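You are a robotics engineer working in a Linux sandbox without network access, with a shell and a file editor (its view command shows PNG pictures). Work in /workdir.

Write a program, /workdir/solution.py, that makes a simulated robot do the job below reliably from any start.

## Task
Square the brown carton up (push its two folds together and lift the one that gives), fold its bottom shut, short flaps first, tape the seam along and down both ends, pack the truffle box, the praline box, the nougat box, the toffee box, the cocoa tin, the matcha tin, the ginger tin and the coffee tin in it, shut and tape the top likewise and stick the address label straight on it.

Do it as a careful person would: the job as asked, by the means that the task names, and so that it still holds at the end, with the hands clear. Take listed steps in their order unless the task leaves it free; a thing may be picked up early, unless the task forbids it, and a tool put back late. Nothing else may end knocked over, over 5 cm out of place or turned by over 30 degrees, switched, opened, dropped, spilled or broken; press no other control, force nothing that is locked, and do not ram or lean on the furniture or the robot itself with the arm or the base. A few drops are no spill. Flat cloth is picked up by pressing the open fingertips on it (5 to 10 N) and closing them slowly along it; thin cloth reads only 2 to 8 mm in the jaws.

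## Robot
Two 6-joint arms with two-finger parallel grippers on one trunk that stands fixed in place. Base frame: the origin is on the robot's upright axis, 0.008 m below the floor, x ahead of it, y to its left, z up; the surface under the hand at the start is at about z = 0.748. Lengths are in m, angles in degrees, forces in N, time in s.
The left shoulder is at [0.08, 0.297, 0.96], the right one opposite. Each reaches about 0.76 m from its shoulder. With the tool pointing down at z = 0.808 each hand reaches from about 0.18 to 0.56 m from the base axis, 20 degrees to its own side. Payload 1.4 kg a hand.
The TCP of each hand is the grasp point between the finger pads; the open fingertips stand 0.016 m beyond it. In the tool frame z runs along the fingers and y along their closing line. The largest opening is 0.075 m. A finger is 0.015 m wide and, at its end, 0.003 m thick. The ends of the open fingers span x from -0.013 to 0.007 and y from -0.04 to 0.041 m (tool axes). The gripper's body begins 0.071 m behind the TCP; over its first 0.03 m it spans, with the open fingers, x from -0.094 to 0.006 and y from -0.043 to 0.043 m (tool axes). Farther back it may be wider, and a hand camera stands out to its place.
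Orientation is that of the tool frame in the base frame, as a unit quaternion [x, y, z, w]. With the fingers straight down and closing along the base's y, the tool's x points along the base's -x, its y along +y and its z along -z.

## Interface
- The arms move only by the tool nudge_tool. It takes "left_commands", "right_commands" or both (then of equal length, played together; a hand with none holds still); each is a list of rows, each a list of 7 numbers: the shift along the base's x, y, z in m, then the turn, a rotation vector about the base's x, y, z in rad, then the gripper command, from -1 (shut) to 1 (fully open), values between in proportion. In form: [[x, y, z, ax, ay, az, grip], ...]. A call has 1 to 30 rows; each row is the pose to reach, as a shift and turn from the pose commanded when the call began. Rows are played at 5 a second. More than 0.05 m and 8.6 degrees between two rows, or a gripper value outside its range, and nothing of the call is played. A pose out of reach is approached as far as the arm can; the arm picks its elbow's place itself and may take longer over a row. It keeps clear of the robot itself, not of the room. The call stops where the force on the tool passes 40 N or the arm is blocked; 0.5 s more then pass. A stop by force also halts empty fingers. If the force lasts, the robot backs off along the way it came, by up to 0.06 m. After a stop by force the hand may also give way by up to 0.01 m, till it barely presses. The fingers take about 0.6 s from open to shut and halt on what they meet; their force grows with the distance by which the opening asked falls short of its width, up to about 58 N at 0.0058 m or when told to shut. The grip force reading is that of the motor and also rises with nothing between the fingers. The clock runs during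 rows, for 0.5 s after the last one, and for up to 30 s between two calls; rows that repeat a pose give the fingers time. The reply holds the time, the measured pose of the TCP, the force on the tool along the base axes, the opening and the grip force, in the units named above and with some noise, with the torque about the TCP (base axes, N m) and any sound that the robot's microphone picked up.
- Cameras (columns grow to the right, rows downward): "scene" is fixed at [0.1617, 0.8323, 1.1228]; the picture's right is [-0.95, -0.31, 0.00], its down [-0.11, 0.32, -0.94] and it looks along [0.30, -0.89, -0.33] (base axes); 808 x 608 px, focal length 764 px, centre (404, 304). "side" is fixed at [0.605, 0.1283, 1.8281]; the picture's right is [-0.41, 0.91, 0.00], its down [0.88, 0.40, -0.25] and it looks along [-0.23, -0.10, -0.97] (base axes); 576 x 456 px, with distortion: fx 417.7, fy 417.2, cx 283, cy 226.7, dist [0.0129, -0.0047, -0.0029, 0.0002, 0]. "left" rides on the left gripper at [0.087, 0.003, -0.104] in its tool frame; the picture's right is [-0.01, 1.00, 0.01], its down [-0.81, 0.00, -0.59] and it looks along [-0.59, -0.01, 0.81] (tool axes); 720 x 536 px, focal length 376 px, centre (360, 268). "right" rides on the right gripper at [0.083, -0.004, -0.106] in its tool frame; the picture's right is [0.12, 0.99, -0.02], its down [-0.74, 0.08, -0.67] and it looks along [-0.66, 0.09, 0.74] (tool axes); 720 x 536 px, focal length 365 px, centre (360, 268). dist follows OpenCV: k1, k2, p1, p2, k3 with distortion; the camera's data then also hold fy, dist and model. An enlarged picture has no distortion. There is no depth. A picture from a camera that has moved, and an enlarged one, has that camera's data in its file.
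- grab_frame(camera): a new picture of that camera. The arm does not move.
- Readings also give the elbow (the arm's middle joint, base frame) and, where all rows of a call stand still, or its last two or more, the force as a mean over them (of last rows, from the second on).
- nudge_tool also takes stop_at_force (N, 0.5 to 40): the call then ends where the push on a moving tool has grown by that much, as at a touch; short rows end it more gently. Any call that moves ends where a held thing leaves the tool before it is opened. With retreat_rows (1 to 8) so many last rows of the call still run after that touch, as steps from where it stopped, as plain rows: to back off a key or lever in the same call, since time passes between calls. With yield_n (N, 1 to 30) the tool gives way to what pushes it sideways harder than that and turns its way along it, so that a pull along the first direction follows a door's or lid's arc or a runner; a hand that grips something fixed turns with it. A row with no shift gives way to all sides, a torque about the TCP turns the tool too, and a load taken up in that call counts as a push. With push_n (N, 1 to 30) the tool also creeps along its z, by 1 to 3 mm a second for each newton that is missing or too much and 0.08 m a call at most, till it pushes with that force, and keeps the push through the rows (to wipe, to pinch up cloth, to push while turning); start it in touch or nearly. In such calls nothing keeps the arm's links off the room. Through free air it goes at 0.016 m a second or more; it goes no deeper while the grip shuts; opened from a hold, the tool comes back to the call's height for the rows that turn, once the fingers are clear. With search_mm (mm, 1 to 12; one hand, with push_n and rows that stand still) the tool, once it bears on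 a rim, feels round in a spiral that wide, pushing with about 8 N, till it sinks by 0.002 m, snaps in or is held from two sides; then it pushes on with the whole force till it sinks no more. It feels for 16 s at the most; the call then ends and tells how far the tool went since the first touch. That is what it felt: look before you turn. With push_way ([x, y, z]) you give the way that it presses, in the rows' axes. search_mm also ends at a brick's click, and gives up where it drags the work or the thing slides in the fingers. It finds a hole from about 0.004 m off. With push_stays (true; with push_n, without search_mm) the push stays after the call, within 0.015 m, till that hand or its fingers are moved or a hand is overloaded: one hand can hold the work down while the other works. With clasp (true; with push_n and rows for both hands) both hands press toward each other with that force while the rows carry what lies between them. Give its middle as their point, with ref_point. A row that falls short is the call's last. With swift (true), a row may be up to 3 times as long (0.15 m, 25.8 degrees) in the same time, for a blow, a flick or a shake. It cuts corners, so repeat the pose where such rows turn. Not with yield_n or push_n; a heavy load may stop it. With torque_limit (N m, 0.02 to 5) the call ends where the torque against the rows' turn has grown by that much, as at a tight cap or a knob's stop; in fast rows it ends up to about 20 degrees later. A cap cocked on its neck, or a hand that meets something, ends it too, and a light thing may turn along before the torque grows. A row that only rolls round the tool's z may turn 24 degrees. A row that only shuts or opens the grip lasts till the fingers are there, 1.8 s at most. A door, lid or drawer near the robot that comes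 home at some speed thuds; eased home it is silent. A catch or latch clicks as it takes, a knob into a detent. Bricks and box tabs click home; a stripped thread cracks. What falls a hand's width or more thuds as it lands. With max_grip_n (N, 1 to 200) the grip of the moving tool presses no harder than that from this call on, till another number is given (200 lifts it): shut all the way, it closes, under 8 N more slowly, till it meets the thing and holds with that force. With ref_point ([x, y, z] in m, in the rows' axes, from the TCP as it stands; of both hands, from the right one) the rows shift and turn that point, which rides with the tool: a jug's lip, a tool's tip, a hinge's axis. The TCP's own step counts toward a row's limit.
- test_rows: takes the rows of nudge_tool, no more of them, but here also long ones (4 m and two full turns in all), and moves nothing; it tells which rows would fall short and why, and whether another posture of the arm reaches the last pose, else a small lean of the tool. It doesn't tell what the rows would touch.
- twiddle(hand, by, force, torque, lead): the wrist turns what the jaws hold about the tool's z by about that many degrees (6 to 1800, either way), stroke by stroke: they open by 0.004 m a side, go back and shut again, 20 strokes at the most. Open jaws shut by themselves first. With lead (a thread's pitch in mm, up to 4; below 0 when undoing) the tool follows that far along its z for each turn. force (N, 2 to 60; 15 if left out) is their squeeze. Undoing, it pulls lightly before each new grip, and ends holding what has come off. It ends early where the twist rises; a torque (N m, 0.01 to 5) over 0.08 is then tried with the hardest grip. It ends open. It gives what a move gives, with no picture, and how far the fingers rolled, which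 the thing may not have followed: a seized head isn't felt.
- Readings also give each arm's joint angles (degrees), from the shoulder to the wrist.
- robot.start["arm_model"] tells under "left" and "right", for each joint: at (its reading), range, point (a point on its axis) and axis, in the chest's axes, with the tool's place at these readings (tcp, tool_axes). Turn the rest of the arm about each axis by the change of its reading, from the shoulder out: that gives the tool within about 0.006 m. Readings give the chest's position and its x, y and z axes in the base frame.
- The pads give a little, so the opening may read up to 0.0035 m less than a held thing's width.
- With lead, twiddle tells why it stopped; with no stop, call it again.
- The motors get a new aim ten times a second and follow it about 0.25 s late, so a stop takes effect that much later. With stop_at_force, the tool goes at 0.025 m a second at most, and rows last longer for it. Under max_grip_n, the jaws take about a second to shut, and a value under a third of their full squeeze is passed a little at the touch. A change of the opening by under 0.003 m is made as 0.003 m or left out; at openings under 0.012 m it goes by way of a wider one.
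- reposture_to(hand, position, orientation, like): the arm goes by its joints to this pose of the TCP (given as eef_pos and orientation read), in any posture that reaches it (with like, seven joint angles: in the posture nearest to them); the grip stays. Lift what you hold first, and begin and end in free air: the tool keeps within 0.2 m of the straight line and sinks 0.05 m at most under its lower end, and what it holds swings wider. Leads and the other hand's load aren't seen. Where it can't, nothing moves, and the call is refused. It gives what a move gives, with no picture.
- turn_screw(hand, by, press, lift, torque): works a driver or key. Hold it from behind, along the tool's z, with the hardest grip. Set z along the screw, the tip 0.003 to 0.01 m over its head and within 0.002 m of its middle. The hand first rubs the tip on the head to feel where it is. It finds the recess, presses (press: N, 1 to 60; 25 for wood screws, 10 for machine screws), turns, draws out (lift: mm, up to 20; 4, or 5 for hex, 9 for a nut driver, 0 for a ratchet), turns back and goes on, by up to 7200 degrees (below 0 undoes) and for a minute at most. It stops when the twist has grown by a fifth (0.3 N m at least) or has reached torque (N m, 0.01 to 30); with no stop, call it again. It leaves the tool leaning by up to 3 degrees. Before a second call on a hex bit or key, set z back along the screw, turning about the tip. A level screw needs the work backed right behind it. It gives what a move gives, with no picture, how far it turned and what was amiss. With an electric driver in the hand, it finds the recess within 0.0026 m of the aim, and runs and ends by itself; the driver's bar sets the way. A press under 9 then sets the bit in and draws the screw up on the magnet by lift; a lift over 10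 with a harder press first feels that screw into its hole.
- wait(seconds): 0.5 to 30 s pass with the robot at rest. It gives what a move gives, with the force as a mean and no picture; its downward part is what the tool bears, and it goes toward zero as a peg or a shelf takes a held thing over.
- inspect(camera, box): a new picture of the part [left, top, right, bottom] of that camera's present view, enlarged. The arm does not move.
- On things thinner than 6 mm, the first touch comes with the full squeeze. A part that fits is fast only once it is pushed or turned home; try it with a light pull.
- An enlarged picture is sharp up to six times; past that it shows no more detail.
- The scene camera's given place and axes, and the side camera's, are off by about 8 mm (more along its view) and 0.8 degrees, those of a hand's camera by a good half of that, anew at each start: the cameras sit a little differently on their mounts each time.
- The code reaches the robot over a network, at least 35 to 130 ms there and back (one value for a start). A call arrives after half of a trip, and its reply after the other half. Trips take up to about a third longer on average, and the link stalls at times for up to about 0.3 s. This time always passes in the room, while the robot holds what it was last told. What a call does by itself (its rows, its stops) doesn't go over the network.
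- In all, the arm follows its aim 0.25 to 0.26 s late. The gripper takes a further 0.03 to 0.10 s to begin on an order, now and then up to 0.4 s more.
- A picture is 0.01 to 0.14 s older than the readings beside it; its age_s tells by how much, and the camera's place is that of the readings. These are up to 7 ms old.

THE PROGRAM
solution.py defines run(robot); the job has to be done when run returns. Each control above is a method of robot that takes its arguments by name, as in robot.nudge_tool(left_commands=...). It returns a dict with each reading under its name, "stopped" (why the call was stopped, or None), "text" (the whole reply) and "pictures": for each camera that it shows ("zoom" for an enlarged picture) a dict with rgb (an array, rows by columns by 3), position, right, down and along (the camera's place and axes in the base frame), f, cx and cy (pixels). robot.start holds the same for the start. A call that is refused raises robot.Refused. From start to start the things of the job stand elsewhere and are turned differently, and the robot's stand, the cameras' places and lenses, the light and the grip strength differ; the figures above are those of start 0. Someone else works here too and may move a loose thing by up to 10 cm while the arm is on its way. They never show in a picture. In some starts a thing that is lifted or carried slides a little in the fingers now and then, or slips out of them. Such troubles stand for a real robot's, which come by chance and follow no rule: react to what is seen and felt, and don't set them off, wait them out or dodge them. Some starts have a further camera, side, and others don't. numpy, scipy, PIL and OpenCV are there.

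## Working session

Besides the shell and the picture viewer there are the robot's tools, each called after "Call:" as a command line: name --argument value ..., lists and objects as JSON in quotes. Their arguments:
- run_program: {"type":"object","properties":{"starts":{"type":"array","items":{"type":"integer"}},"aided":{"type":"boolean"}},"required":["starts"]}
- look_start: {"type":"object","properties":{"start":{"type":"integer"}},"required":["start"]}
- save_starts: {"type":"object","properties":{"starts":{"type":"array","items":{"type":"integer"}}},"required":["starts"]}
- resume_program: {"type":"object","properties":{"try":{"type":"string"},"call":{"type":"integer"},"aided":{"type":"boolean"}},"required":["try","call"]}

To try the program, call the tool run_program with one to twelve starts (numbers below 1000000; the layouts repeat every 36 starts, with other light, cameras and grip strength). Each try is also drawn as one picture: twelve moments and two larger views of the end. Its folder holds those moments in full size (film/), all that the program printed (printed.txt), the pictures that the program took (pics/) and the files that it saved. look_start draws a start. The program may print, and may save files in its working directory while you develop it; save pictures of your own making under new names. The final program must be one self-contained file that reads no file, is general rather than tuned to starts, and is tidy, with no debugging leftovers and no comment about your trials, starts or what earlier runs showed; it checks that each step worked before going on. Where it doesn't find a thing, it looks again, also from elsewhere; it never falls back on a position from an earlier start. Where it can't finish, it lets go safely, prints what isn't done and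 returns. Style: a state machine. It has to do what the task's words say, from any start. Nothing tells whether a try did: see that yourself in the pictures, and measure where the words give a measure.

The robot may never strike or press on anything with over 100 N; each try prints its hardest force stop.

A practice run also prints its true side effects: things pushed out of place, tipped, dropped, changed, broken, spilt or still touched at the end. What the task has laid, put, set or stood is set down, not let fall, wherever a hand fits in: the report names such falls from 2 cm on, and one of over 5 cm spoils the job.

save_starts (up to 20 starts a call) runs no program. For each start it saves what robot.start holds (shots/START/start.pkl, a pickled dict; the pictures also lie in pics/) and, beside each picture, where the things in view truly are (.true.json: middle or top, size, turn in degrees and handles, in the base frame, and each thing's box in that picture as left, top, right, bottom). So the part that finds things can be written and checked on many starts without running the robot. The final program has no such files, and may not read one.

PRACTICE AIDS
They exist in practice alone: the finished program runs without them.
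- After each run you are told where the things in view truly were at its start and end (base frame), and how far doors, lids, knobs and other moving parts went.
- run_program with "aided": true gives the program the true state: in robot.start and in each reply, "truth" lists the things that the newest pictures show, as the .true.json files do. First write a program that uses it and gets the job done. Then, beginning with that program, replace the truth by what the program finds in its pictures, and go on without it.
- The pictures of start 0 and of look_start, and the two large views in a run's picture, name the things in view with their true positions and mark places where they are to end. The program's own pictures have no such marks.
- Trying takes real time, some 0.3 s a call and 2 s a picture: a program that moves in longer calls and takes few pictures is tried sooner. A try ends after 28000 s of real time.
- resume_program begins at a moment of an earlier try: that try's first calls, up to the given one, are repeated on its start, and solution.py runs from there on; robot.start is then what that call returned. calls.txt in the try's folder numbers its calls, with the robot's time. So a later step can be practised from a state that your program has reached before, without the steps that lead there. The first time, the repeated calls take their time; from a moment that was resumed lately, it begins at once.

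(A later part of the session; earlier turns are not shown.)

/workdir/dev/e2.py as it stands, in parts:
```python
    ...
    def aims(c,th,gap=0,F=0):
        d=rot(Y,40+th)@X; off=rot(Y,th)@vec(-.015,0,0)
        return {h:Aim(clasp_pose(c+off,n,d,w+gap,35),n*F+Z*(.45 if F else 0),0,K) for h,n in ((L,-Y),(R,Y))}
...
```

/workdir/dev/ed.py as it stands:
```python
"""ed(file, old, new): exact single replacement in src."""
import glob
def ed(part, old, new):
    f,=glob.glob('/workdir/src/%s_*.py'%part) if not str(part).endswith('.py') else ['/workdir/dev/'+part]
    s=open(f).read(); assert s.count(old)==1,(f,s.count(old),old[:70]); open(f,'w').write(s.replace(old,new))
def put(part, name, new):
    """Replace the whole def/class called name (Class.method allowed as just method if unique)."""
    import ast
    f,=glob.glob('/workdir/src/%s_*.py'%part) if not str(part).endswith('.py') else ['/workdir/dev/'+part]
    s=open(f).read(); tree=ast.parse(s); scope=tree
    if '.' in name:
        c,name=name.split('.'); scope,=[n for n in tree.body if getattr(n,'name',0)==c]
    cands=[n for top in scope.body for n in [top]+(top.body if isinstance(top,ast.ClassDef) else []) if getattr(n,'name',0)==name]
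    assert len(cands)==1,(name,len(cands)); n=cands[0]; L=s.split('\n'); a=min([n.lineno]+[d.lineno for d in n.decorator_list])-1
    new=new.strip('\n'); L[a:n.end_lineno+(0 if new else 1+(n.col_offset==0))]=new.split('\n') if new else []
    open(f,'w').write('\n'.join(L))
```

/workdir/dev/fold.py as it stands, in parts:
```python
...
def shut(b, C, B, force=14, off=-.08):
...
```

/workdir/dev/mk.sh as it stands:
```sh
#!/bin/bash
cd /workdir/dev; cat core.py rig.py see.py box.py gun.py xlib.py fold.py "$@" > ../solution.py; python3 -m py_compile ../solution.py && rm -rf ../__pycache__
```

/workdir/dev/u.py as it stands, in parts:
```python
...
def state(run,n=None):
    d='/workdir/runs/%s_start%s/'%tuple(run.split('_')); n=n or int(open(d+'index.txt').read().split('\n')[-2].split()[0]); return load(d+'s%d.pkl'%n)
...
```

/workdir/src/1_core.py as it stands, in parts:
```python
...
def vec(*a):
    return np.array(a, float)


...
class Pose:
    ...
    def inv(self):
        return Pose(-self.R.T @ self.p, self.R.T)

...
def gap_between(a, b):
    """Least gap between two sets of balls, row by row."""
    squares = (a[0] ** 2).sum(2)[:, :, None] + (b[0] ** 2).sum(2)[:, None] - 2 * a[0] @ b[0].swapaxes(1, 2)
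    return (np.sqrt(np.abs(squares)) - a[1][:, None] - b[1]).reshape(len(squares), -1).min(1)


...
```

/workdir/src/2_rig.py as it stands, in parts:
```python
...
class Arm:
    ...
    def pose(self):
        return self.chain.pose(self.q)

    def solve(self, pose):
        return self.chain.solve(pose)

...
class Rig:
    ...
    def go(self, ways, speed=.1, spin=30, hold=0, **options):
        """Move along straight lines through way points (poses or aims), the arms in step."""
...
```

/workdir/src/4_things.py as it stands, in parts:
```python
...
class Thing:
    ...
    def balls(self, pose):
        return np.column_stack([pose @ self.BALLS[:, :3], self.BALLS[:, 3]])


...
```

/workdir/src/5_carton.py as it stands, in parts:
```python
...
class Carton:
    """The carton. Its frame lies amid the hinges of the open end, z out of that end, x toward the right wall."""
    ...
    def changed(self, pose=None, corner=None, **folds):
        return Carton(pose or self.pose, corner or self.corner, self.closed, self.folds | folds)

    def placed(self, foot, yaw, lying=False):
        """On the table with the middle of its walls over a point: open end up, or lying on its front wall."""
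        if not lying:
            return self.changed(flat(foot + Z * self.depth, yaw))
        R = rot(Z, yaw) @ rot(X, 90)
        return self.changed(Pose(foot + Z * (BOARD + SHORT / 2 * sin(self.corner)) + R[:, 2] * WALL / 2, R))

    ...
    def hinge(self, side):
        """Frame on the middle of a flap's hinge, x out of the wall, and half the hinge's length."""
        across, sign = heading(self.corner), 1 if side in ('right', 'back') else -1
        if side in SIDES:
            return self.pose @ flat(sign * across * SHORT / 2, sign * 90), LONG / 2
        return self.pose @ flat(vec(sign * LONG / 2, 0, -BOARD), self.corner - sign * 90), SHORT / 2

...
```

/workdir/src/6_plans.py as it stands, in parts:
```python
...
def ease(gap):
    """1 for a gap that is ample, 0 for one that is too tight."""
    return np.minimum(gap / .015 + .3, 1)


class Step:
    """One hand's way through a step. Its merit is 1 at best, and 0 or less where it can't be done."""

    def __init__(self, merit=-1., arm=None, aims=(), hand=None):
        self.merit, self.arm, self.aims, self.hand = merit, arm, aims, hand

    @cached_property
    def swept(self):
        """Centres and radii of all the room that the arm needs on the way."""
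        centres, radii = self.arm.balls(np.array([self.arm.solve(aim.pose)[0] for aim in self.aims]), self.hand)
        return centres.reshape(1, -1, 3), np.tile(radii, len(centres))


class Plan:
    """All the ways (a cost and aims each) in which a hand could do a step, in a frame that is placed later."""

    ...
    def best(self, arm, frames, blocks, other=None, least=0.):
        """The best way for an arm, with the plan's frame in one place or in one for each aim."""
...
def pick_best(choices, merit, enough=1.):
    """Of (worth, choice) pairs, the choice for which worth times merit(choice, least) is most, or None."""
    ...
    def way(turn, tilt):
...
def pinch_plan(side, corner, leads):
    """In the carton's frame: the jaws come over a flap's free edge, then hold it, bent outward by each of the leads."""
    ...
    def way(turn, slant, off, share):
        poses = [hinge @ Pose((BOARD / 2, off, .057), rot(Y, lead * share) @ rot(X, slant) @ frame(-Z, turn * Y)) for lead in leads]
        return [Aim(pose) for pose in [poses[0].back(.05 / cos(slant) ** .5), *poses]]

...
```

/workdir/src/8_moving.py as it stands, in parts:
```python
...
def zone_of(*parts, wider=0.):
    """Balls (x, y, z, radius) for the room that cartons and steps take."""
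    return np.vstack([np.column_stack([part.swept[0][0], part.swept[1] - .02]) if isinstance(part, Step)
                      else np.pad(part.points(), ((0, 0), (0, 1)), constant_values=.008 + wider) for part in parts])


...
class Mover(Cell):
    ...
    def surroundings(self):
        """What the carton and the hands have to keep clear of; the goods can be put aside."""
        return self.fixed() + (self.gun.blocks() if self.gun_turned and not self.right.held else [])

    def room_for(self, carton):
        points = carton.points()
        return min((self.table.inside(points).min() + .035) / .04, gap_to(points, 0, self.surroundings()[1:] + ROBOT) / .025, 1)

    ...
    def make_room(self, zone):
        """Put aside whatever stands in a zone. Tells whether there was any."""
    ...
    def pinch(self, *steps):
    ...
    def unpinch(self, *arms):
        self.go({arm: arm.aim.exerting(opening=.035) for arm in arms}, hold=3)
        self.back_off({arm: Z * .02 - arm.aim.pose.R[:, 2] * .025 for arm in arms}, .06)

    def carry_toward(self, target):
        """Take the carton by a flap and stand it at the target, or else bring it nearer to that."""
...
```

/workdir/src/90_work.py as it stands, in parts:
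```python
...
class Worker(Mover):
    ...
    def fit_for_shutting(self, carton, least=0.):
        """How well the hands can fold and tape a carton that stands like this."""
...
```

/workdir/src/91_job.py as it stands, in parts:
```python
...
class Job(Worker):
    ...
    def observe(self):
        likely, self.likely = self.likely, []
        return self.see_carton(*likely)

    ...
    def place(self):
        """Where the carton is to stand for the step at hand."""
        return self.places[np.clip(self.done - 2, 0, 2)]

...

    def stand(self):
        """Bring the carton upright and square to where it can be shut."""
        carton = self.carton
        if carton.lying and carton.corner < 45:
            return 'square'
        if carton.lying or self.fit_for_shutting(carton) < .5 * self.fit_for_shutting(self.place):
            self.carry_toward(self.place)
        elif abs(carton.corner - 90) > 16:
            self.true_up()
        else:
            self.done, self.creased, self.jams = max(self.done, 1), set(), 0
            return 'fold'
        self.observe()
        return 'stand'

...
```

```bash
cd /workdir && sed -n 1,252p src/2_rig.py; cat dev/spy.py; cat src/mk.sh
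```

```text
# ---------------------------------------------------------------- moving the arms

class Trouble(Exception):
    """A step did not work."""


class Moved(Trouble):
    """A thing is not where it was thought to be."""


class Aim:
    """A way point: tool pose, the force to exert at a tool point there, and the jaws' opening (None: as before)."""

    def __init__(self, pose, force=(0, 0, 0), opening=None, at=TIP):
        self.pose, self.force, self.opening, self.at = pose, np.array(force, float), opening, at

    def __add__(self, shift):
        return Aim(self.pose + shift, self.force, self.opening, self.at)

    def exerting(self, force=(0, 0, 0), opening=None):
        return Aim(self.pose, force, opening, self.at)

    def within(self, frame):
        return Aim(frame @ self.pose, frame.R @ self.force, self.opening, self.at)

    def toward(self, other, s):
        pose = self.pose.toward(other.pose, s)
        start, end = self.pose @ other.at, other.pose @ other.at
        return Aim(tip_at(start + (end - start) * s, pose.R, other.at), self.force + (other.force - self.force) * s,
                   other.opening, other.at)


class Arm:
    FULL = .075
    MOST = np.radians([5, 5, 5, 14, 14, 8])

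    def __init__(self, name, model, reading):
        self.name, self.model, self.chest = name, model, Pose(reading['chest position'])
        self.chain = self.nominal = Chain(model, self.chest)
        self.side, self.errors = np.sign(self.chain.base[1]), np.zeros(15)
        self.held, self.grip, self.busy = None, None, False
        self.read(reading)
        self.opening = self.width
        self.restart()

    def calibrate(self, errors):
        """Take these errors into account: six joint offsets, the base's shift, the camera's shift and turn."""
        q = self.solve(self.aim.pose)[0] + errors[:6] - self.errors[:6]
        self.errors, self.chain = errors, Chain(self.model, self.chest + errors[6:9])
        self.aim = Aim(self.chain.pose(q), self.aim.force, None, self.aim.at)

    def camera(self, read_q, mount, errors=None):
        """Where the hand's camera truly is at these joint readings."""
        errors = self.errors if errors is None else errors
        return self.nominal.pose(read_q + errors[:6]) @ mount @ twist(errors[9:]) + errors[6:9]

    def read(self, reading):
        key = self.name + '_'
        self.read_pose = Pose(reading[key + 'eef_pos'], Rotation.from_quat(reading[key + 'orientation']).as_matrix())
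        self.read_q = self.nominal.solve(self.read_pose)[0]
        self.force = np.array(reading.get(key + 'mean force', reading[key + 'ft_force']))
        self.width, self.squeeze = reading[key + 'gripper_width'], reading[key + 'gripper_force']

    def restart(self):
        """After a stop the arm is told to stay where it is."""
        self.command, self.aim, self.bias = self.read_pose, Aim(self.pose), np.zeros(6)

    @property
    def q(self):
        return self.read_q + self.errors[:6]

    @property
    def pose(self):
        return self.chain.pose(self.q)

    def solve(self, pose):
        return self.chain.solve(pose)

    def reach(self, pose):
        return self.solve(pose)[1]

    def hand(self, opening=None):
        balls = hand_balls(self.width if opening is None else opening)
        return np.vstack([balls, self.held.balls(self.grip.inv())]) if self.held else balls

    def balls(self, Q=None, hand=None):
        """The room that the other arm has to leave to this one."""
        centres, radii = self.chain.balls(self.q if Q is None else Q, self.hand() if hand is None else hand)
        return centres, radii + .02 * (np.arange(len(radii)) < len(self.chain.link) + len(hand_balls(0)))

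    def row(self, aim):
        """The command that brings the soft arm, with its offsets, to an aim."""
        q = self.solve(aim.pose)[0]
        forces = [(aim.force, aim.pose @ aim.at)]
        if self.held:
            forces.append((Z * self.held.WEIGHT, aim.pose @ self.grip.inv() @ self.held.BALANCE))
        strain = self.chain.strain(q, forces)
        return self.nominal.pose(np.clip(q + strain + self.bias - self.errors[:6], *(self.chain.limits + (.02, -.02)).T))

    def lag(self):
        """How far the tool's working point is from its aim."""
        return self.aim.pose @ self.aim.at - self.pose @ self.aim.at

    def correct(self, gain=1):
        """Add to the joints' commands what they fell short by."""
        self.bias = np.clip(self.bias + gain * (self.solve(self.aim.pose)[0] - self.q), -self.MOST, self.MOST)


class Rig:
    """Both arms and the cameras."""

    def __init__(self, robot, model):
        self.robot = robot
        self.left, self.right = self.arms = [Arm(name, model[name], robot.start) for name in ('left', 'right')]

    def other(self, arm):
        return self.right if arm is self.left else self.left

    def call(self, name, **arguments):
        try:
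            reply = getattr(self.robot, name)(**arguments)
        except self.robot.Refused as refusal:
            raise Trouble(f'{name} was refused: {refusal}')
        if 'left_eef_pos' in reply:
            for arm in self.arms:
                arm.read(reply)
        return reply

    def play(self, rows, **options):
        """Play rows of aims, equally many for each arm. Returns why it stopped early, or None."""
        lists = {}
        for arm, aims in rows.items():
            lists[arm], opening = [], arm.opening
            for aim in aims:
                if arm.reach(aim.pose) < -1:
                    raise Trouble(f'the {arm.name} hand does not reach {np.round(aim.pose.p, 3)}')
                opening = opening if aim.opening is None else aim.opening
                lists[arm].append((arm.row(aim), opening, aim))
        steps = [{arm: (arm.command, arm.opening, arm.aim) for arm in lists}]
        for row in zip(*lists.values()):
            last, row = steps[-1], dict(zip(lists, row))
            n = max(int(max(norm(row[a][0].p - last[a][0].p) / .048, angle(row[a][0].R, last[a][0].R) / 8.3)) for a in row)
            steps += [{a: (last[a][0].toward(row[a][0], (i + 1) / (n + 1)), *row[a][1:]) for a in row} for i in range(n + 1)]
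        for i in range(1, len(steps), 30):
            part = steps[i:i + 30]
            commands = {arm.name + '_commands': [
                [*map(float, step[arm][0].p - arm.command.p), *map(float, rotvec(step[arm][0].R @ arm.command.R.T)),
                 float(np.clip(2 * step[arm][1] / Arm.FULL - 1, -1, 1))] for step in part] for arm in lists}
            reply = self.call('nudge_tool', **commands, **options)
            stopped = reply['stopped'] or ('out of reach' if 'out of reach' in reply['text'] else None)
            for arm in lists:
                arm.command, arm.opening, arm.aim = part[-1][arm]
                if stopped:
                    arm.restart()
            if stopped:
                return stopped
        return None

    def go(self, ways, speed=.1, spin=30, hold=0, **options):
        """Move along straight lines through way points (poses or aims), the arms in step."""
        ways = {arm: [w if isinstance(w, Aim) else Aim(w) for w in (way if isinstance(way, list) else [way])]
                for arm, way in ways.items()}
        rows, last = {arm: [] for arm in ways}, {arm: arm.aim for arm in ways}
        for i in range(max(map(len, ways.values()))):
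            aims = {arm: way[min(i, len(way) - 1)] for arm, way in ways.items()}
            seconds = max(max(norm(a.pose @ a.at - last[arm].pose @ a.at) / speed, angle(a.pose.R, last[arm].pose.R) / spin,
                              norm(a.force - last[arm].force) / 15) for arm, a in aims.items())
            n = max(1, math.ceil(seconds * 5 - .2))
            for arm, aim in aims.items():
                rows[arm] += [last[arm].toward(aim, (j + 1) / n) for j in range(n)]
            last = aims
        return self.play({arm: row + row[-1:] * hold for arm, row in rows.items()}, **options)

    def jaws(self, arm, opening, hold=2, **options):
        aim = arm.aim
        return self.play({arm: [Aim(aim.pose, aim.force, opening, aim.at)] * (1 + hold)}, **options)

    def settle(self, *arms, tolerance=.0015, tries=3):
        """Make up for friction and load until the tools are where they are aimed."""
        for _ in range(tries):
            late = [arm for arm in arms if norm(arm.lag()) > tolerance]
            if not late:
                return
            for arm in late:
                arm.correct()
            self.play({arm: [arm.aim] * 2 for arm in late})

    def back_off(self, shifts, speed=.08):
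        """Take the force off and shift the hands, toward their bases as far as their reach needs."""
        ways = {}
        for arm, shift in shifts.items():
            inward = unit((arm.chain.base - arm.aim.pose.p) * (1, 1, 0))
            aims = [arm.aim.exerting() + (shift + inward * d) for d in (0, .01, -.01, .02, -.02, .035, .05)]
            ways[arm] = [arm.aim.exerting(), max(aims, key=lambda aim: min(arm.reach(aim.pose), 2))]
        return self.go(ways, speed)

    def space(self, arm, blocks, opening=None, other=True):
        opening = max(arm.width, opening or 0)
        return Space(arm.chain, arm.hand(opening), blocks, self.other(arm).balls() if other else None)

    def travel(self, goals, blocks, opening=None, margin=.02, pace=1.):
        """Bring the hands to poses by a free way: together where that is clear, else one after the other."""
        ends, openings = {}, opening if isinstance(opening, dict) else dict.fromkeys(goals, opening)
        for arm, pose in goals.items():
            ends[arm], reach = arm.solve(pose)
            if reach < 0:
                raise Trouble(f'the {arm.name} hand does not reach {np.round(pose.p, 3)}')
        rows = None
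        if len(goals) == 2:
            ways = {arm: self.space(arm, blocks, openings.get(arm), False).route(arm.q, q, margin) for arm, q in ends.items()}
            if all(ways.values()):
                rows = {arm: joint_rows(arm.chain, way, pace) for arm, way in ways.items()}
                n = max(map(len, rows.values()))
                rows = {arm: np.array(r + r[-1:] * (n - len(r))) for arm, r in rows.items()}
                gaps = gap_between(*(arm.balls(r) for arm, r in rows.items()))
                if gaps.min() < min(.03, gaps[0] - .002, gaps[-1] - .002):
                    rows = None
        if rows:
            return self.follow(rows, openings)
        waiting = list(goals)
        while waiting:
            for arm in waiting:
                space = self.space(arm, blocks, openings.get(arm))
                way = space.route(arm.q, ends[arm], margin) if len(waiting) == 1 or gap_between(
                    arm.balls(ends[arm]), space.other)[0] > 0 else None
                if way:
                    break
            else:
                raise Trouble(f'no free way for the {arm.name} hand')
            self.follow({arm: joint_rows(arm.chain, way, pace)}, openings)
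            waiting.remove(arm)

    def follow(self, rows, openings):
        for arm in rows:
            arm.bias = np.zeros(6)
        stopped = self.play({arm: [Aim(arm.chain.pose(q), opening=openings.get(arm)) for q in r] for arm, r in rows.items()})
        if stopped:
            raise Trouble(f'an arm was stopped on its way: {stopped}')


def joint_rows(chain, way, pace):
    """Rows along joint way points, with a short rest at each sharp corner."""
    rows = []
    for i, (a, b) in enumerate(zip(way, way[1:])):
        if i and np.dot(unit(b - a + 1e-9), unit(a - way[i - 1] + 1e-9)) < .7:
            rows.append(a)
        poses = [chain.pose(q) for q in np.linspace(a, b, 5)]
        length = sum(max(norm(u.p - v.p) / .04, angle(u.R, v.R) / 8) for u, v in zip(poses, poses[1:]))
        rows += list(np.linspace(a, b, int(max(length, np.abs(b - a).max() / .15) / pace) + 2)[1:])
    return rows


# ================================================================ development layer
import glob, io, os, pickle, time, traceback
np.set_printoptions(precision=3, suppress=True, linewidth=170)


def dumps(x):
    class P(pickle.Pickler):
        def persistent_id(s, o):
            if isinstance(o, type) and globals().get(o.__name__) is o and o.__name__ != 'Counter':
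                return o.__name__
            if isinstance(o, Colour):
                return next((k for k in ('BROWN', 'RED', 'AMBER', 'NAVY', 'DARK', 'WHITE', 'CREAM') if globals()[k] is o), None)
    f = io.BytesIO(); P(f, 4).dump(x); return f.getvalue()


def load(path):
    class U(pickle.Unpickler):
        def persistent_load(s, k): return globals()[k]
    return U(open(path, 'rb')).load()


def mm(v): return '(' + ','.join('%.0f' % (k * 1e3) for k in v) + ')'


class Spy(Job):
    LOUD = ()

    def __init__(s, robot):
        s.n, s.truth, s.G, s.t, s.cpu = 0, {}, Pose(), 0, time.process_time()
        s.note(robot.start)
        super().__init__(robot)

    def note(s, r):
        s.t = r.get('time', s.t)
        s.truth.update({t['name']: dict(t, n=s.n) for t in r.get('truth') or []})

    def call(s, name, **k):
        s.n += 1
        r = super().call(name, **k); s.note(r)
        if name == 'nudge_tool':
            s.extra += [l for l in r['text'].split('\n') if not (l.startswith(('left_', 'right_', 'chest', 'time')) or 'joints allow' in l)]
            open('truths.pkl', 'ab').write(pickle.dumps((s.n, s.truth, [(a.q, a.width, a.force) for a in s.arms])))
        return r

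    def play(s, rows, **k):
        s.extra = []
        stopped = super().play(rows, **k)
        who = [f.name for f in traceback.extract_stack()[:-1] if f.name not in ('play', 'go', 'call', 'follow', 'move', 'approach')][-2:]
        line = '#%d %.0fs %s ' % (s.n, s.t, '.'.join(who)) + ' '.join(
            '%s%s e%s F%s w%.0f' % (a.name[0], mm(a.pose @ a.aim.at - Z * (s.table.z if s.table else 0)), mm(-a.lag()), mm(a.force / 1e3), a.width * 1e3)
            for a in rows) + ' | ' + s.carton_truth() + (' !! %s %s' % (stopped or '', s.extra) if s.extra or stopped else '')
        open('trace.txt', 'a').write(line + '\n')
        if stopped or any('rip' not in e for e in s.extra): print('  !!', s.n, '.'.join(who), stopped, [e[:90] for e in s.extra])
        return stopped

    def true_carton(s):
        T, c = s.truth, s.carton
        if c is None or 'brown carton back wall' not in T: return None
        middle = s.G @ ((vec(*T['brown carton']['centre']) + T['brown carton back wall']['centre']) / 2)
        flaps = [t for k, t in T.items() if k.endswith('flap')]
        yaw = c.pose.yaw + wrap(T['brown carton']['yaw'] + s.G.yaw - c.pose.yaw, 180)
        c = c.placed(vec(*middle[:2], s.table.z), yaw, c.lying)
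        near = {k: min(flaps, key=lambda t: norm(s.G @ vec(*t['pivot']) - c.hinge(k)[0].p)) for k in c.folds}
        return middle, yaw, T['brown carton']['tilt'], T['brown carton left wall']['now'], {k: t['now'] for k, t in near.items()}, near

    def carton_truth(s):
        try:
            middle, yaw, tilt, corner, folds, _ = s.true_carton()
            return 'T%s y%.0f t%.0f c%.0f f%s' % (mm(middle - Z * s.table.z), yaw, tilt, corner, '/'.join('%.0f' % f for f in folds.values()))
        except Exception:
            return ''

    def look(s, arm=None):
        view = super().look(arm); view.name = '%d%s' % (s.n, arm.name[0] if arm else 's')
        d = dict(view.__dict__, rgb=cv2.imencode('.png', view.rgb, [cv2.IMWRITE_PNG_COMPRESSION, 1])[1], arm=arm and arm.name)
        os.makedirs('v', exist_ok=True); open('v/%s.pkl' % view.name, 'wb').write(dumps((d, s.truth)))
        return view

    def calibrate(s):
        views = super().calibrate()
        t = s.truth.get('brown carton')
        if t:
            s.G = flat(s.carton.foot, s.carton.pose.yaw) @ flat((vec(*t['centre']) + s.truth['brown carton back wall']['centre']) / 2 * (1, 1, 0) + Z * t['foot_top_z'][0], t['yaw']).inv()
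            print('gauge', mm(s.G @ s.carton.foot - s.carton.foot), '%.1f' % s.G.yaw)
        return views

    def true_pose(s, thing):
        t = s.truth.get({'tape gun': 'red tape gun', 'label feeder': 'address label'}.get(thing.name, thing.name))
        return t and flat(s.G @ vec(*t['centre']), t.get('yaw', 0) + s.G.yaw + 90 * (thing is s.feeder))

    def compare(s, thing, limit=0):
        t = s.true_pose(thing)
        if t and thing.pose:
            d, a = (thing.pose.p - t.p)[:2], 0 if isinstance(thing, Tin) else wrap(thing.pose.yaw - t.yaw, 90 if isinstance(thing, Box) else 360)
            if norm(d) > limit or abs(a) > limit * 1e3: print('  #%d %s off %s %.0f' % (s.n, thing.name, mm(d), a))

    def find(s, thing, views):
        r = super().find(thing, views)
        s.compare(thing, .008) if r else print('  not found', thing.name)
        return r

    def confirm(s, thing, arm):
        try: return super().confirm(thing, arm)
        finally: s.compare(thing, .004)

    def fit_carton(s, views, guess):
        share, c = super().fit_carton(views, guess)
        open('fits.pkl', 'ab').write(dumps(([v.name for v in views], guess, s.table.z, s.G, s.truth, s.state)))
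        s.fitted = max(getattr(s, 'fitted', (0, 0, 0)), (s.n, share, c), key=lambda k: k[:2])
        return share, c

    def seen(s, tag):
        _, share, c = s.fitted
        print('  #%d %s %.2f %s y%.0f %s c%.0f f%s | %s' % (s.n, tag, share, mm(c.middle - Z * s.table.z), c.pose.yaw, 'LY' if c.lying else 'UP', c.corner,
                                                          '/'.join('%.0f' % f for f in c.folds.values()), s.carton_truth()))

    def see_carton(s, *others):
        try: return super().see_carton(*others)
        finally: s.seen('see')

    def confirm_carton(s, *a):
        try: return super().confirm_carton(*a)
        except Trouble:
            s.seen('CONF'); raise

    def course(s):
        print('  places', [mm(p.foot[:2]) + '%.0f' % p.pose.yaw for p in s.places]); return super().course()

    def step(s):
        was = s.state
        super().step()
        robot, s.robot = s.robot, None
        open('s%d.pkl' % s.n, 'wb').write(dumps(s)); s.robot = robot
        open('index.txt', 'a').write('%d %.2f %.4f %.4f\n' % (s.n, s.t, *s.left.read_pose.p[:2]))
        print('= %s -> %s #%d %.0fs cpu%.0f' % (was, s.state, s.n, s.t, time.process_time() - s.cpu), flush=True)
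        if UNTIL(s): s.state = None


def resumed(robot):
    r = robot.start
    for path in sorted(glob.glob('/workdir/runs/*/index.txt'), reverse=True):
        for l in open(path):
            n, t, x, y = map(float, l.split())
            if abs(t - r['time']) < 25 and abs(x - r['left_eef_pos'][0]) + abs(y - r['left_eef_pos'][1]) < .0015 and n == RESUME:
                job = load(os.path.dirname(path) + '/s%d.pkl' % n); job.robot, job.cpu = robot, time.process_time(); job.note(r)
                print('resumed', path[14:-10], n)
                return job
    raise Exception('no state')


def run(robot):
    job = resumed(robot) if robot.start['time'] > 1 else Spy(robot)
    HOOK(job)
    job.run()


def HOOK(job): pass
def UNTIL(job): return False
RESUME = 0
#!/bin/sh
# mk.sh            -> clean final program
# mk.sh 'python'   -> with the development layer and these extra lines
cd /workdir; cat src/[0-9]*.py > solution.py
if [ $# -gt 0 ]; then cat dev/spy.py >> solution.py; printf '%s\n' "$@" >> solution.py; fi
python3 -m py_compile solution.py
```

```bash
cd /workdir && ls runs | tr '\n' ' '; echo; cut -c1-200 runs/026_start0/printed.txt | tail -30; cat dev/tr.sh; dev/tr.sh 062_start1 88 105; dev/tr.sh 062_start1 129 146
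```

```text
002_start1 004_start1 005_start0 006_start0 007_start0 008_start0 009_start0 010_start0 011_start0 012_start0 013_start6 014_start6 015_start6 016_start0 017_start0 018_start0 019_start0 020_start0 021_start0 022_start0 023_start0 024_start0 025_start0 026_start0 027_start0 028_start0 029_start0 030_start0 031_start0 032_start0 033_start0 034_start0 035_start0 036_start0 037_start0 038_start0 039_start0 040_start0 041_start0 042_start0 043_start0 044_start0 045_start0 045_start6 046_start0 047_start0 048_start0 049_start0 050_start0 051_start0 052_start0 053_start0 054_start0 055_start0 056_start0 057_start0 058_start0 059_start1 059_start10 059_start11 059_start13 059_start14 059_start15 059_start16 059_start17 059_start2 059_start4 059_start7 059_start9 060_start0 060_start1 061_start0 061_start1 061_start4 062_start0 062_start1 
[ 0.4095 -0.044   0.929 ] 70.75426399160054
#91 l tip [0.4904 0.0021 0.9827] e [-5 -8  7] F [ 1.3 -1.7  2.9] w2.9
#91 r tip [ 0.389  -0.121   0.9786] e [1 5 0] F [-0.   0.3 -0.2] w2.5
#92 l tip [0.4981 0.007  0.9829] e [ 3 -3  7] F [ 4.4 -3.   1.6] w2.9
#92 r tip [ 0.5644 -0.194   0.9821] e [-15   9   4] F [-10.9  -0.3  -2.3] w2.5
  T 150 Bbf=3 C@0.507,-0.158,0.887 fbf=2 lbf=-0 rbf=-0 rw=135
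#94 l tip [0.4938 0.0019 0.9831] e [-1 -8  8] F [ 2.2 -2.   2.1] w2.9
#94 r tip [ 0.4247 -0.1598  0.9757] e [ 2 10 -2] F [1.9 0.7 0.1] w2.5
  T 90 Bbf=-1 Bw=92 C@0.375,-0.122,0.881 fbf=1 lbf=-0 rbf=-0
  T free Bbf=-1 Bw=92 C@0.374,-0.124,0.879 fbf=1 lbf=-0 rbf=-0
  T free Bbf=-1 Bw=92 C@0.374,-0.124,0.879 fbf=1 lbf=-0 rbf=-0
KEEP square call 99
[ 0.4295 -0.0635  0.929 ] 88.42788554564815
Traceback (most recent call last):
  File "solution.py", line 645, in run
    b.travel({h:k.pose for h,k in at(-25).items()},B,opening=0)
    ~~~~~~~~^^^^^^^^^^^^^^^^^^^^^^^^^^^^^^^^^^^^^^^^^^^^^^^^^^^
  File "solution.py", line 464, in travel
    raise Trouble(f'no free way for the {arm.name} hand')
<run_path>.Trouble: no free way for the right hand
#!/bin/sh
# tr.sh run from to
awk -v a=$2 -v b=$3 '{n=substr($1,2)+0} n>=a && n<=b' /workdir/runs/$1/trace.txt | sed 's/ f-*0\/-*0\/-*0\/-*0//; s/ [0-9]*s / /' | cut -c1-210
#89 square.open_up l(416,167,-4) e(-3,4,-0) F(-1,1,6) w0 r(511,-251,-2) e(-3,-1,2) F(2,0,7) w0 | T(467,-44,7) y-77 t0 c2
#90 square.open_up l(417,164,-2) e(-2,1,1) F(-1,1,-0) w0 r(512,-251,-1) e(-2,-1,-2) F(-0,0,2) w0 | T(467,-44,7) y-77 t0 c2
#91 open_up.settle l(422,162,-3) e(3,-0,0) F(-2,-0,0) w0 r(516,-250,1) e(3,0,-0) F(2,1,1) w0 | T(467,-44,7) y-77 t0 c2
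#92 open_up.settle l(422,162,-3) e(3,-1,-0) F(0,1,1) w0 r(514,-249,1) e(1,1,-0) F(1,1,-1) w0 | T(467,-44,7) y-77 t0 c2
#93 open_up.settle l(422,162,-3) e(2,-1,-0) F(0,-0,0) w0 r(511,-250,0) e(-2,0,-1) F(-2,-0,0) w0 | T(467,-44,7) y-77 t0 c2
#94 square.open_up l(421,149,-3) e(-3,8,-0) F(-2,4,3) w0 r(509,-237,-1) e(0,-8,-2) F(2,-2,1) w0 | T(467,-45,7) y-77 t0 c2
#95 square.open_up l(421,147,-3) e(-2,0,0) F(-2,7,3) w0 r(507,-235,0) e(-2,-1,-1) F(4,-4,-2) w0 | T(467,-44,7) y-77 t0 c2
#96 square.open_up l(421,144,-2) e(-1,-4,1) F(-3,16,2) w0 r(505,-229,14) e(-5,4,-4) F(3,-16,-0) w0 | T(467,-43,14) y-77 t0 c7
#97 square.open_up l(421,148,-3) e(-1,-2,0) F(-0,5,3) w0 r(502,-192,107) e(2,-1,5) F(5,-4,2) w0 | T(465,-22,60) y-77 t0 c45
#99 square.open_up l(418,150,44) e(-3,-3,-2) F(-1,1,-0) w0 r(463,-25,107) e(-3,15,15) F(1,-1,2) w0 | T(463,-19,73) y-77 t13 c129
#100 square.open_up r(491,-168,143) e(-7,14,5) F(-5,0,-1) w0 | T(456,-10,93) y-78 t12 c66
#101 open_up.back_off l(411,176,59) e(-5,-2,-3) F(1,0,-1) w0 r(496,-180,191) e(-2,1,3) F(-10,-0,-3) w0 | T(452,7,76) y-78 t0 c65
#102 see_carton.travel l(397,100,230) e(0,-0,-2) F(-1,-0,-1) w75 r(380,-149,236) e(1,1,-2) F(1,-0,0) w75 | T(452,7,76) y-78 t0 c65
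#129 pinch.travel l(351,-123,272) e(1,2,-0) F(1,-2,2) w45 r(278,-456,242) e(-3,-0,-0) F(-1,1,-0) w75 | T(442,-123,132) y-48 t90 c60 f0/0/0/-1
#130 pinch.settle l(350,-124,271) e(-0,1,-1) F(-2,3,-1) w45 | T(442,-123,132) y-48 t90 c60 f0/0/0/-1
#134 carry_toward.pinch l(369,-149,226) e(-3,0,-1) F(-2,2,-1) w45 | T(442,-123,132) y-48 t90 c60 f0/0/0/-1
#135 pinch.settle l(374,-151,227) e(2,-2,-0) F(1,-1,1) w45 | T(442,-123,132) y-48 t90 c60 f0/0/0/-1
#136 pinch.jaws l(374,-151,227) e(2,-1,-0) F(-0,0,0) w2 | T(442,-122,132) y-48 t90 c65 f0/0/-1/-1
#137 stand.carry_toward l(377,-159,227) e(3,-1,-0) F(-3,4,0) w2 | T(444,-126,132) y-48 t90 c68 f0/0/-1/-1
#138 carry_toward.unpinch l(377,-159,227) e(3,-1,-0) F(-1,2,-2) w35 | T(444,-126,132) y-48 t90 c68 f0/0/-1/-1
#139 unpinch.back_off l(369,-148,262) e(5,-1,-6) F(5,-6,2) w35 | T(444,-126,132) y-48 t90 c68 f0/0/-1/-1
#140 see_carton.travel l(397,22,266) e(-0,-1,-0) F(-1,0,-0) w75 | T(444,-119,132) y-48 t90 c68 f0/0/-1/-1
#141 see_carton.travel r(309,-195,288) e(-2,-2,2) F(2,-1,3) w75 | T(444,-119,132) y-48 t90 c68 f0/0/-1/-1
#145 step.recover l(397,22,266) e(-0,-0,-0) F(-2,0,-1) w75 | T(444,-119,132) y-48 t90 c68 f0/0/-1/-1
#146 step.recover l(398,37,309) e(-1,1,-1) F(-3,0,-2) w75 | T(444,-119,132) y-48 t90 c68 f0/0/-1/-1
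```

```bash
cd /workdir && grep -n "true_up" runs/062_start*/trace.txt | cut -c1-220; dev/tr.sh 062_start0 94 102; grep -n "T \|^\[" runs/023_start0/printed.txt runs/022_start0/printed.txt runs/016_start0/printed.txt| cut -c1-150 | head -40
```

```text
#94 square.open_up l(384,160,-2) e(1,8,-1) F(-1,3,3) w0 r(388,-234,-0) e(-2,-7,-0) F(0,-2,0) w0 | T(387,-37,6) y-89 t0 c2
#95 square.open_up l(384,158,-2) e(1,1,-0) F(0,6,2) w0 r(388,-233,0) e(-2,1,1) F(-0,-4,-0) w0 | T(388,-36,6) y-89 t0 c2
#96 square.open_up l(383,156,-1) e(1,-2,0) F(0,17,2) w0 r(387,-227,17) e(-2,6,0) F(-0,-15,-0) w0 | T(387,-35,14) y-89 t0 c8
#97 square.open_up l(384,159,-2) e(1,-1,-0) F(-0,6,1) w0 r(388,-192,104) e(-1,-2,4) F(1,-8,3) w0 | T(387,-16,58) y-89 t0 c43
#99 square.open_up l(383,160,44) e(0,-3,-3) F(0,2,-1) w0 r(389,-20,106) e(3,15,16) F(0,-1,2) w0 | T(386,-13,71) y-89 t13 c127
#100 square.open_up r(388,-166,139) e(-1,14,2) F(1,-0,-1) w0 | T(384,-5,91) y-89 t12 c64
#101 open_up.back_off l(382,185,60) e(-0,-3,-3) F(1,-1,-1) w0 r(387,-178,184) e(-1,2,-2) F(-2,1,-1) w0 | T(383,13,74) y-89 t0 c63
#102 see_carton.travel l(347,104,251) e(0,0,-4) F(-6,2,-3) w75 r(329,-173,220) e(1,0,-1) F(2,1,0) w75 | T(383,13,74) y-89 t0 c63
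runs/023_start0/printed.txt:1:  T  C@0.385,-0.010,0.749 lbf=-0 ltf=1 lw=77@0.387,0.089,0.830 rtf=-0 rw=77@0.383,-0.144,0.829
runs/023_start0/printed.txt:3:  T  Bbf=-12 Bw=105@0.389,-0.048,0.913 C@0.376,-0.007,0.755 fbf=-0 lbf=-0 rbf=-0
runs/023_start0/printed.txt:6:  T  Bbf=-10 Bw=115@0.403,-0.090,0.932 C@0.332,-0.038,0.794 fbf=-0 lbf=-0 rbf=-0
runs/023_start0/printed.txt:8:  T  Bbf=-8 Bw=121@0.394,-0.119,0.937 C@0.276,-0.099,0.826 fbf=-0 rbf=-0 rw=59
runs/023_start0/printed.txt:10:  T  Bbf=-8 Bw=122@0.385,-0.118,0.939 C@0.253,-0.138,0.844 fbf=-0 rbf=-0 rw=58
runs/023_start0/printed.txt:12:  T  Bbf=-2 Bw=110@0.407,-0.086,0.920 C@0.268,-0.159,0.874 fbf=-0 lbf=-0 rbf=-0
runs/023_start0/printed.txt:14:  T  Bbf=-2 Bw=110@0.453,-0.033,0.898 C@0.311,-0.111,0.882 fbf=-0 lbf=-0 rbf=-0
runs/023_start0/printed.txt:16:  T  Bbf=1 Bw=110@0.481,-0.004,0.880 C@0.338,-0.084,0.885 fbf=-0 lbf=-0 rbf=-0
runs/023_start0/printed.txt:18:  T  Bbf=0 Bw=110@0.480,-0.006,0.879 C@0.338,-0.086,0.879 fbf=-0 lbf=-0 rbf=-0
runs/023_start0/printed.txt:19:  T  Bbf=0 Bw=110@0.480,-0.006,0.879 C@0.338,-0.086,0.879 fbf=-0 lbf=-0 rbf=-0
runs/022_start0/printed.txt:1:  T  Bw=147@0.391,-0.095,0.840 C@0.389,0.040,0.749 lbf=0 ltf=0 lw=33@0.388,0.089,0.796 rw=33@0.392,-0.144,0.793
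runs/022_start0/printed.txt:3:  T  Bbf=-17 Bw=167@0.399,-0.098,0.821 C@0.387,0.058,0.785 fbf=-0 lbf=0 rbf=0
runs/022_start0/printed.txt:6:  T  Bbf=-14 Bw=161@0.418,-0.098,0.865 C@0.387,0.054,0.823 fbf=-0 lbf=0 rbf=0
runs/022_start0/printed.txt:8:  T  Bbf=-11 Bw=151@0.449,-0.101,0.901 C@0.383,0.041,0.859 fbf=-0 rbf=-0 rw=29
runs/016_start0/printed.txt:1:[0.3902 0.1587 0.7479] [ 0.3882 -0.069   0.914 ]
```

```bash
cd /workdir/dev && cat u.py | head -70; grep -n "class Space" -A42 ../src/1_core.py | head -80
```

```text
import os; os.environ['OPENBLAS_NUM_THREADS']='1'
import glob, pickle, time, json, sys
from PIL import Image
for f in sorted(glob.glob('/workdir/src/[0-9]*.py')): exec(compile(open(f).read(), f, 'exec'))
np.set_printoptions(precision=3, suppress=True, linewidth=170)
SURVEYED=[1,2,4,7,9,10,11,13,14,15,16,17]
def start_of(n): return pickle.load(open(f'/workdir/shots/{n}/start.pkl','rb'))
def arms_of(n):
    s=start_of(n); return [Arm(h,s['arm_model'][h],s) for h in ('left','right')]
def survey_views(n, arms, names=None, run='059'):
    d=f'/workdir/runs/{run}_start{n}/'; out=[]
    for c in pickle.load(open(d+'log.pkl','rb')):
        if c['cam']=='side' or not c['name'] or (names and c['name'] not in names): continue
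        for a,r in zip(arms,c['arms']): a.read_pose,a.read_q,a.width=Pose(r['p'],r['R']),r['q'],r['w']
        v=View(dict(c,rgb=np.array(Image.open(d+c['name']+'.png').convert('RGB'))),arms,{a.name:a for a in arms}.get(c['cam'])); v.name=c['name']; out.append(v)
    return out
def truth_of(n): return pickle.load(open(f'/workdir/runs/059_start{n}/truth.pkl','rb'))
def grid(ims, cols, path='/tmp/g.png'):
    h=max(i.shape[0] for i in ims); w=max(i.shape[1] for i in ims)
    ims=[np.pad(i,((0,h-i.shape[0]),(0,w-i.shape[1]),(0,0))) for i in ims]; ims+=[ims[0]*0]*(-len(ims)%cols)
    cv2.imwrite(path,np.vstack([np.hstack(ims[i:i+cols]) for i in range(0,len(ims),cols)]))
def drawn(found, w=400, crop=False):
    m,off,pl=found; v=m.view; im=v.rgb[:,:,::-1]; o=np.zeros(2)
    if crop:
        c=(m.pixels.max(0)+m.pixels.min(0))/2; r=max((m.pixels.max(0)-m.pixels.min(0))*(.5,.67))+15; o=c-(r,r*.75)
        im=cv2.getRectSubPix(np.ascontiguousarray(im),(int(2*r),int(1.5*r)),tuple(map(float,c))); o=c-(np.array(im.shape[1::-1])-1)/2
    s=w/im.shape[1]; im=cv2.resize(im,None,fx=s,fy=s,interpolation=cv2.INTER_AREA if s<1 else cv2.INTER_CUBIC)
    for p,f,t in zip((m.pixels-o+.5)*s-.5,off,pl):
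        cv2.circle(im,tuple(np.round(p*8).astype(int).tolist()),9,(0,255,0) if t>.4 and abs(f)<1.5 else (0,0,255) if t>.4 else (255,0,0),-1,cv2.LINE_AA,3)
    cv2.putText(im,getattr(v,'name',''),(3,14),0,.5,(0,255,255),1); return im
def show(fits, cols=3, w=500, crop=False):
    grid([drawn(f,w,crop) for fit in (fits if isinstance(fits,list) else [fits]) for f in fit.found],cols)
def calibrated(n):
    x=pickle.load(open('/workdir/dev/cal.pkl','rb'))[n]; arms=arms_of(n)
    arms[0].calibrate(x[4:19]); arms[1].calibrate(x[19:34]); V=survey_views(n,arms)
    for v in V:
        if not v.arm: v.pose=v.given@twist(x[34:])
    T=truth_of(n); t=T['brown carton']; G=flat(x[:3],x[3])@flat(vec(*t['centre'])-Z*BOARD/2,t['yaw']).inv()
    return arms,V,x,{k:flat(G@t['centre'],t['yaw']) for k,t in T.items() if 'yaw' in t and 'centre' in t}
exec(compile(open('/workdir/dev/spy.py').read(),'/workdir/dev/spy.py','exec'))
def state(run,n=None):
    d='/workdir/runs/%s_start%s/'%tuple(run.split('_')); n=n or int(open(d+'index.txt').read().split('\n')[-2].split()[0]); return load(d+'s%d.pkl'%n)
def view(run,name):
    d,T=load('/workdir/runs/%s_start%s/v/%s.pkl'%(*run.split('_'),name)); v=View.__new__(View); v.__dict__.update(d); v.rgb=cv2.imdecode(d['rgb'],1); v.truth=T; return v
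def why(arm,pose,blocks,opening=.045,hand=None):
    q,m=arm.solve(pose); S=Space(arm.chain,hand_balls(opening) if hand is None else hand,blocks); c,r=arm.chain.balls(q,S.hand); r=r+S.slack
    g=sorted(((b.distance(c[0,3:])-r[3:]).min(),i,int((b.distance(c[0,3:])-r[3:]).argmin())+3-len(arm.chain.link)) for i,b in enumerate(S.blocks))[:2]
    return 'm%.0f q%s '%(m,np.degrees(q).round().astype(int))+' '.join('gap%.0f blk%s ball%d'%(a*1e3,mm(S.blocks[i].pose.p),k) for a,i,k in g)
236:class Space:
237-    """The room as one arm has it, with its hand's balls and the other arm's."""
238-
239-    def __init__(self, chain, hand, blocks, other=None):
240-        self.chain, self.hand, self.blocks, self.other = chain, hand, ROBOT + list(blocks), other
241-        self.slack = np.r_[np.full(len(chain.link), .008), np.clip(np.linalg.norm(hand[:, :3], axis=1) * .05, 0, .008)]
242-        self.middles, self.spans = np.array([(b.pose.p, np.abs(b.pose.R) @ b.half) for b in self.blocks]).swapaxes(0, 1)
243-
244-    def gaps(self, Q):
245-        """The least gap in each posture, as far as it is under 0.03 m."""
246-        centres, radii = self.chain.balls(Q, self.hand)
247-        centres, radii, own = centres[:, 2:], (radii + self.slack)[2:], len(self.chain.link) - 2
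248-        low, high = centres.min(0), centres.max(0)
249-        middle, span = (low + high) / 2, (high - low) / 2 + radii[:, None] + .03
250-        gap = np.minimum(.03, .02 + gap_between((centres[:, :3], radii[:3]), (centres[:, own:], radii[own:])))
251-        close = (np.abs(middle - self.middles[:, None]) < span + self.spans[:, None]).all(2)
252-        close[:, 0] = False
253-        for block, near in zip(self.blocks, close):
254-            if near.any():
255-                gap = np.minimum(gap, (block.distance(centres[:, near]) - radii[near]).min(1))
256-        if self.other is not None:
257-            close = (np.abs(middle - self.other[0][0, :, None]) < span + self.other[1][:, None, None]).all(2)
258-            if close.any():
259-                near, theirs = close.any(0), close.any(1)
260-                gap = np.minimum(gap, gap_between((centres[:, near], radii[near]), (self.other[0][:, theirs], self.other[1][theirs])))
261-        return gap
262-
263-    def route(self, q0, q1, margin=.02):
264-        """Joint way points from q0 to q1. Near its two ends the way may be as tight as they are."""
265-        ends = np.array([q0, q1])
266-        tight = np.minimum(self.gaps(ends) - .001, margin)
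267-
268-        def free(a, b):
269-            Q = np.linspace(a, b, int(np.abs(b - a).max() / .025) + 2)
270-            away = np.abs(Q[:, None] - ends).max(2)
271-            return (self.gaps(Q) >= np.minimum((tight + np.maximum(away - .03, 0) * .03).min(1), margin)).all()
272-
273-        if free(q0, q1):
274-            return [q0, q1]
275-        rng = np.random.default_rng(0)
276-        low = np.maximum(self.chain.limits[:, 0] + .1, ends.min(0) - .8)
277-        high = np.minimum(self.chain.limits[:, 1] - .1, ends.max(0) + .8)
278-        low[2] = max(low[2], .5)
```

```bash
cd /workdir/dev && ./q <<'E'
from u import *
job=state('062_1',120)
c=job.carton; print(c.foot,c.pose.yaw,c.corner, job.place.foot, job.place.pose.yaw)
blocks=job.surroundings()
def stages_of(c,mid,end,over):
    keys=[(c.foot,c.pose.yaw,c.corner),(mid[0],mid[1],over),(end.foot,end.pose.yaw,93)]
    out=[]
    for a,b,ss in ((keys[0],keys[1],(0,0,.33,.67,1)),(keys[1],keys[2],(.5,1))):
        for s in ss:
            f,y,k=(u+(v-u)*s for u,v in zip(a,b)); out.append(c.changed(None,k).placed(f,y))
    return out
t=time.process_time()
for sl,sr in (('left','right'),('back','front'),('left','front'),('back','right'),('left','back')):
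    res=[]
    for dx,dy,dyaw in product((-.06,-.03,0,.03),(-.04,0,.04,.08),(0,-20,-40,-60)):
        st=stages_of(c,(c.foot+vec(dx,dy,0),c.pose.yaw+dyaw),job.place,140)
        room=min(job.room_for(s) for s in st)
        model=Carton(corner=60); ms=[]; other=None
        for arm,side in zip(job.arms,(sl,sr)):
            fr=[s.hinge(side)[0]@model.hinge(side)[0].inv() for s in st]
            step=pinch_plan(side,60,(0,)*6).best(arm,fr,blocks)
            ms.append(step)
            if step.merit<=0: break
        if len(ms)==2 and ms[1].merit>0:
            g=gap_between(*(s.arm.balls(np.array([s.arm.solve(a.pose)[0] for a in s.aims]),s.hand) for s in ms)).min()
            res.append((round(min(ms[0].merit,ms[1].merit,room,ease(g)),2),round(ms[0].merit,2),round(ms[1].merit,2),round(room,2),round(g,3),dx,dy,dyaw))
    res.sort(reverse=True); print(sl,sr,len(res),[tuple(map(float,r)) for r in res[:3]], time.process_time()-t)
E
```

```text
[ 0.446 -0.122  0.742] -47.49356897354157 60.64036728649349 [ 0.445 -0.13   0.742] -47.0
left right 0 [] 0.26011078
back front 53 [(0.08, 0.8, 0.08, 0.35, -0.002, 0.03, 0.04, -40.0), (-0.29, 0.84, 0.02, 0.35, -0.009, 0.03, 0.08, -40.0), (-0.94, 0.84, 0.08, 0.35, -0.019, 0.0, 0.08, -40.0)] 0.708541163
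left front 0 [] 0.9330020990000001
back right 48 [(0.35, 0.8, 0.94, 0.35, 0.017, 0.03, 0.04, -40.0), (0.35, 0.8, 0.94, 0.35, 0.017, 0.03, 0.0, -40.0), (0.35, 0.8, 0.94, 0.35, 0.017, 0.03, -0.04, -40.0)] 1.353827361
left back 0 [] 1.579616378
```

```bash
cd /workdir/dev && ./q <<'E'
from ed import *
put(90,'Worker.true_up','''    def shearing(self, target, sides, shift, turn, least=0.):
        """Both hands' steps that shear the tube past square by two flaps and bring it back to a target, and its stages."""
        carton, steps = self.carton, []
        over, last = (139, 94) if carton.corner < 90 else (75, 87)
        start, end = (np.r_[k.foot, k.pose.yaw, corner] for k, corner in ((carton, carton.corner), (target, last)))
        middle = np.r_[end[:3] + shift, end[3] + turn, over]
        stages = [carton.changed(None, k[4]).placed(k[:3], k[3]) for k in (start, *np.linspace(start, middle, 5), *np.linspace(middle, end, 4)[1:])]
        merit, model = min(map(self.room_for, stages[3:])) * 2, Carton(corner=round(carton.corner))
        for arm, side in zip(self.arms, sides):
            if merit <= least:
                return [Step()], stages
            frames = [stage.hinge(side)[0] @ model.hinge(side)[0].inv() for stage in stages]
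            other = Step(1, self.left, steps[0].aims[:2], steps[0].hand).swept if steps else None
            steps.append(pinch_plan(side, model.corner, (0,) * 8).best(arm, frames, self.surroundings(), other, least))
            merit = min(merit, steps[-1].merit)
        steps[0].merit = min(merit, ease(gap_between(*(step.balls for step in steps)).min())) if merit > 0 else merit
        return steps, stages

    def true_up(self, target):
        """Bend the standing tube's creases till it stays square, and set it at a target. Tells whether the hands could."""
        choices = [(1 - math.hypot(x, y) * 2 - abs(turn + 30) / 300, (sides, vec(x, y, 0), turn)) for sides, x, y, turn in product(
            (('back', 'right'), ('back', 'front'), ('left', 'right'), ('left', 'front')), (-.04, 0, .04), (-.04, 0, .04), (0, -15, -30, -45))]
        choice = pick_best(choices, lambda choice, least: self.shearing(target, *choice, least)[0][0].merit, .7)
        if not choice:
            return False
        steps, stages = self.shearing(target, *choice)
        self.make_room(zone_of(*steps, *stages))
        self.pinch(*steps)
        self.carton, self.likely = stages[-1], [self.carton]
        self.go({step.arm: step.aims[2:6] for step in steps}, speed=.07, spin=25, hold=5)
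        self.go({step.arm: step.aims[6:] for step in steps}, speed=.06, spin=20, hold=2)
        self.unpinch(*self.arms)
        return True
''')
ed(6,'''    @cached_property
    def swept(self):
        """Centres and radii of all the room that the arm needs on the way."""
        centres, radii = self.arm.balls(np.array([self.arm.solve(aim.pose)[0] for aim in self.aims]), self.hand)
''','''    @cached_property
    def balls(self):
        return self.arm.balls(np.array([self.arm.solve(aim.pose)[0] for aim in self.aims]), self.hand)

    @property
    def swept(self):
        """Centres and radii of all the room that the arm needs on the way."""
        centres, radii = self.balls
''')
put(91,'Job.stand','''    def stand(self):
        """Bring the carton upright and square to where it can be shut."""
        carton = self.carton
        if carton.lying and carton.corner < 45:
            return 'square'
        if not carton.lying and abs(carton.corner - 90) < 6 and self.fit_for_shutting(carton) > .5 * self.fit_for_shutting(self.place):
            self.done, self.creased, self.jams = max(self.done, 1), set(), 0
            return 'fold'
        if carton.lying or carton.closed or not self.true_up(self.place):
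            self.carry_toward(self.place)
        self.observe()
        return 'stand'
''')
from u import *
for run,n in (('062_1',120),('062_0',185),('062_0',168)):
    job=state(run,n); c=job.carton; print(c.foot,c.pose.yaw,c.corner,c.lying,job.room_for(c),job.room_for(job.place))
    if c.lying: continue
    t=time.process_time(); target=job.place
    choices = [(1 - math.hypot(x, y) * 2 - abs(turn + 30) / 300, (sides, vec(x, y, 0), turn)) for sides, x, y, turn in product(
            (('back', 'right'), ('back', 'front'), ('left', 'right'), ('left', 'front')), (-.04, 0, .04), (-.04, 0, .04), (0, -15, -30, -45))]
    choice = pick_best(choices, lambda choice, least: job.shearing(target, *choice, least)[0][0].merit, .7)
    print(choice, time.process_time()-t)
    if choice: print([s.merit for s in job.shearing(target,*choice)[0]])
E
cd /workdir; src/mk.sh "def UNTIL(job): return job.state=='tape' or sum(job.failures.values())>3 or job.n>420" "RESUME=120" "def HOOK(job): job.failures.clear()"
```

```text
[ 0.446 -0.122  0.742] -47.49356897354157 60.64036728649349 False 0.354416531192412 0.7853974996618336
(('back', 'right'), array([0., 0., 0.]), -45) 0.269264884
[0.8033217181536265, 0.9417645335842487]
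[ 0.398 -0.113  0.749] -52.578017458708125 66.29753525024888 False 1 0.8869422462558526
(('back', 'right'), array([0., 0., 0.]), -45) 0.25392133699999997
[0.8033217181536265, 0.9417645335842487]
[ 0.401 -0.116  0.748] -93.02866672560235 64.47261066117876 False 1 0.8869422462558526
(('back', 'right'), array([0., 0., 0.]), -30) 0.11319641300000005
[0.7575696892831522, 0.8607079764250578]
```

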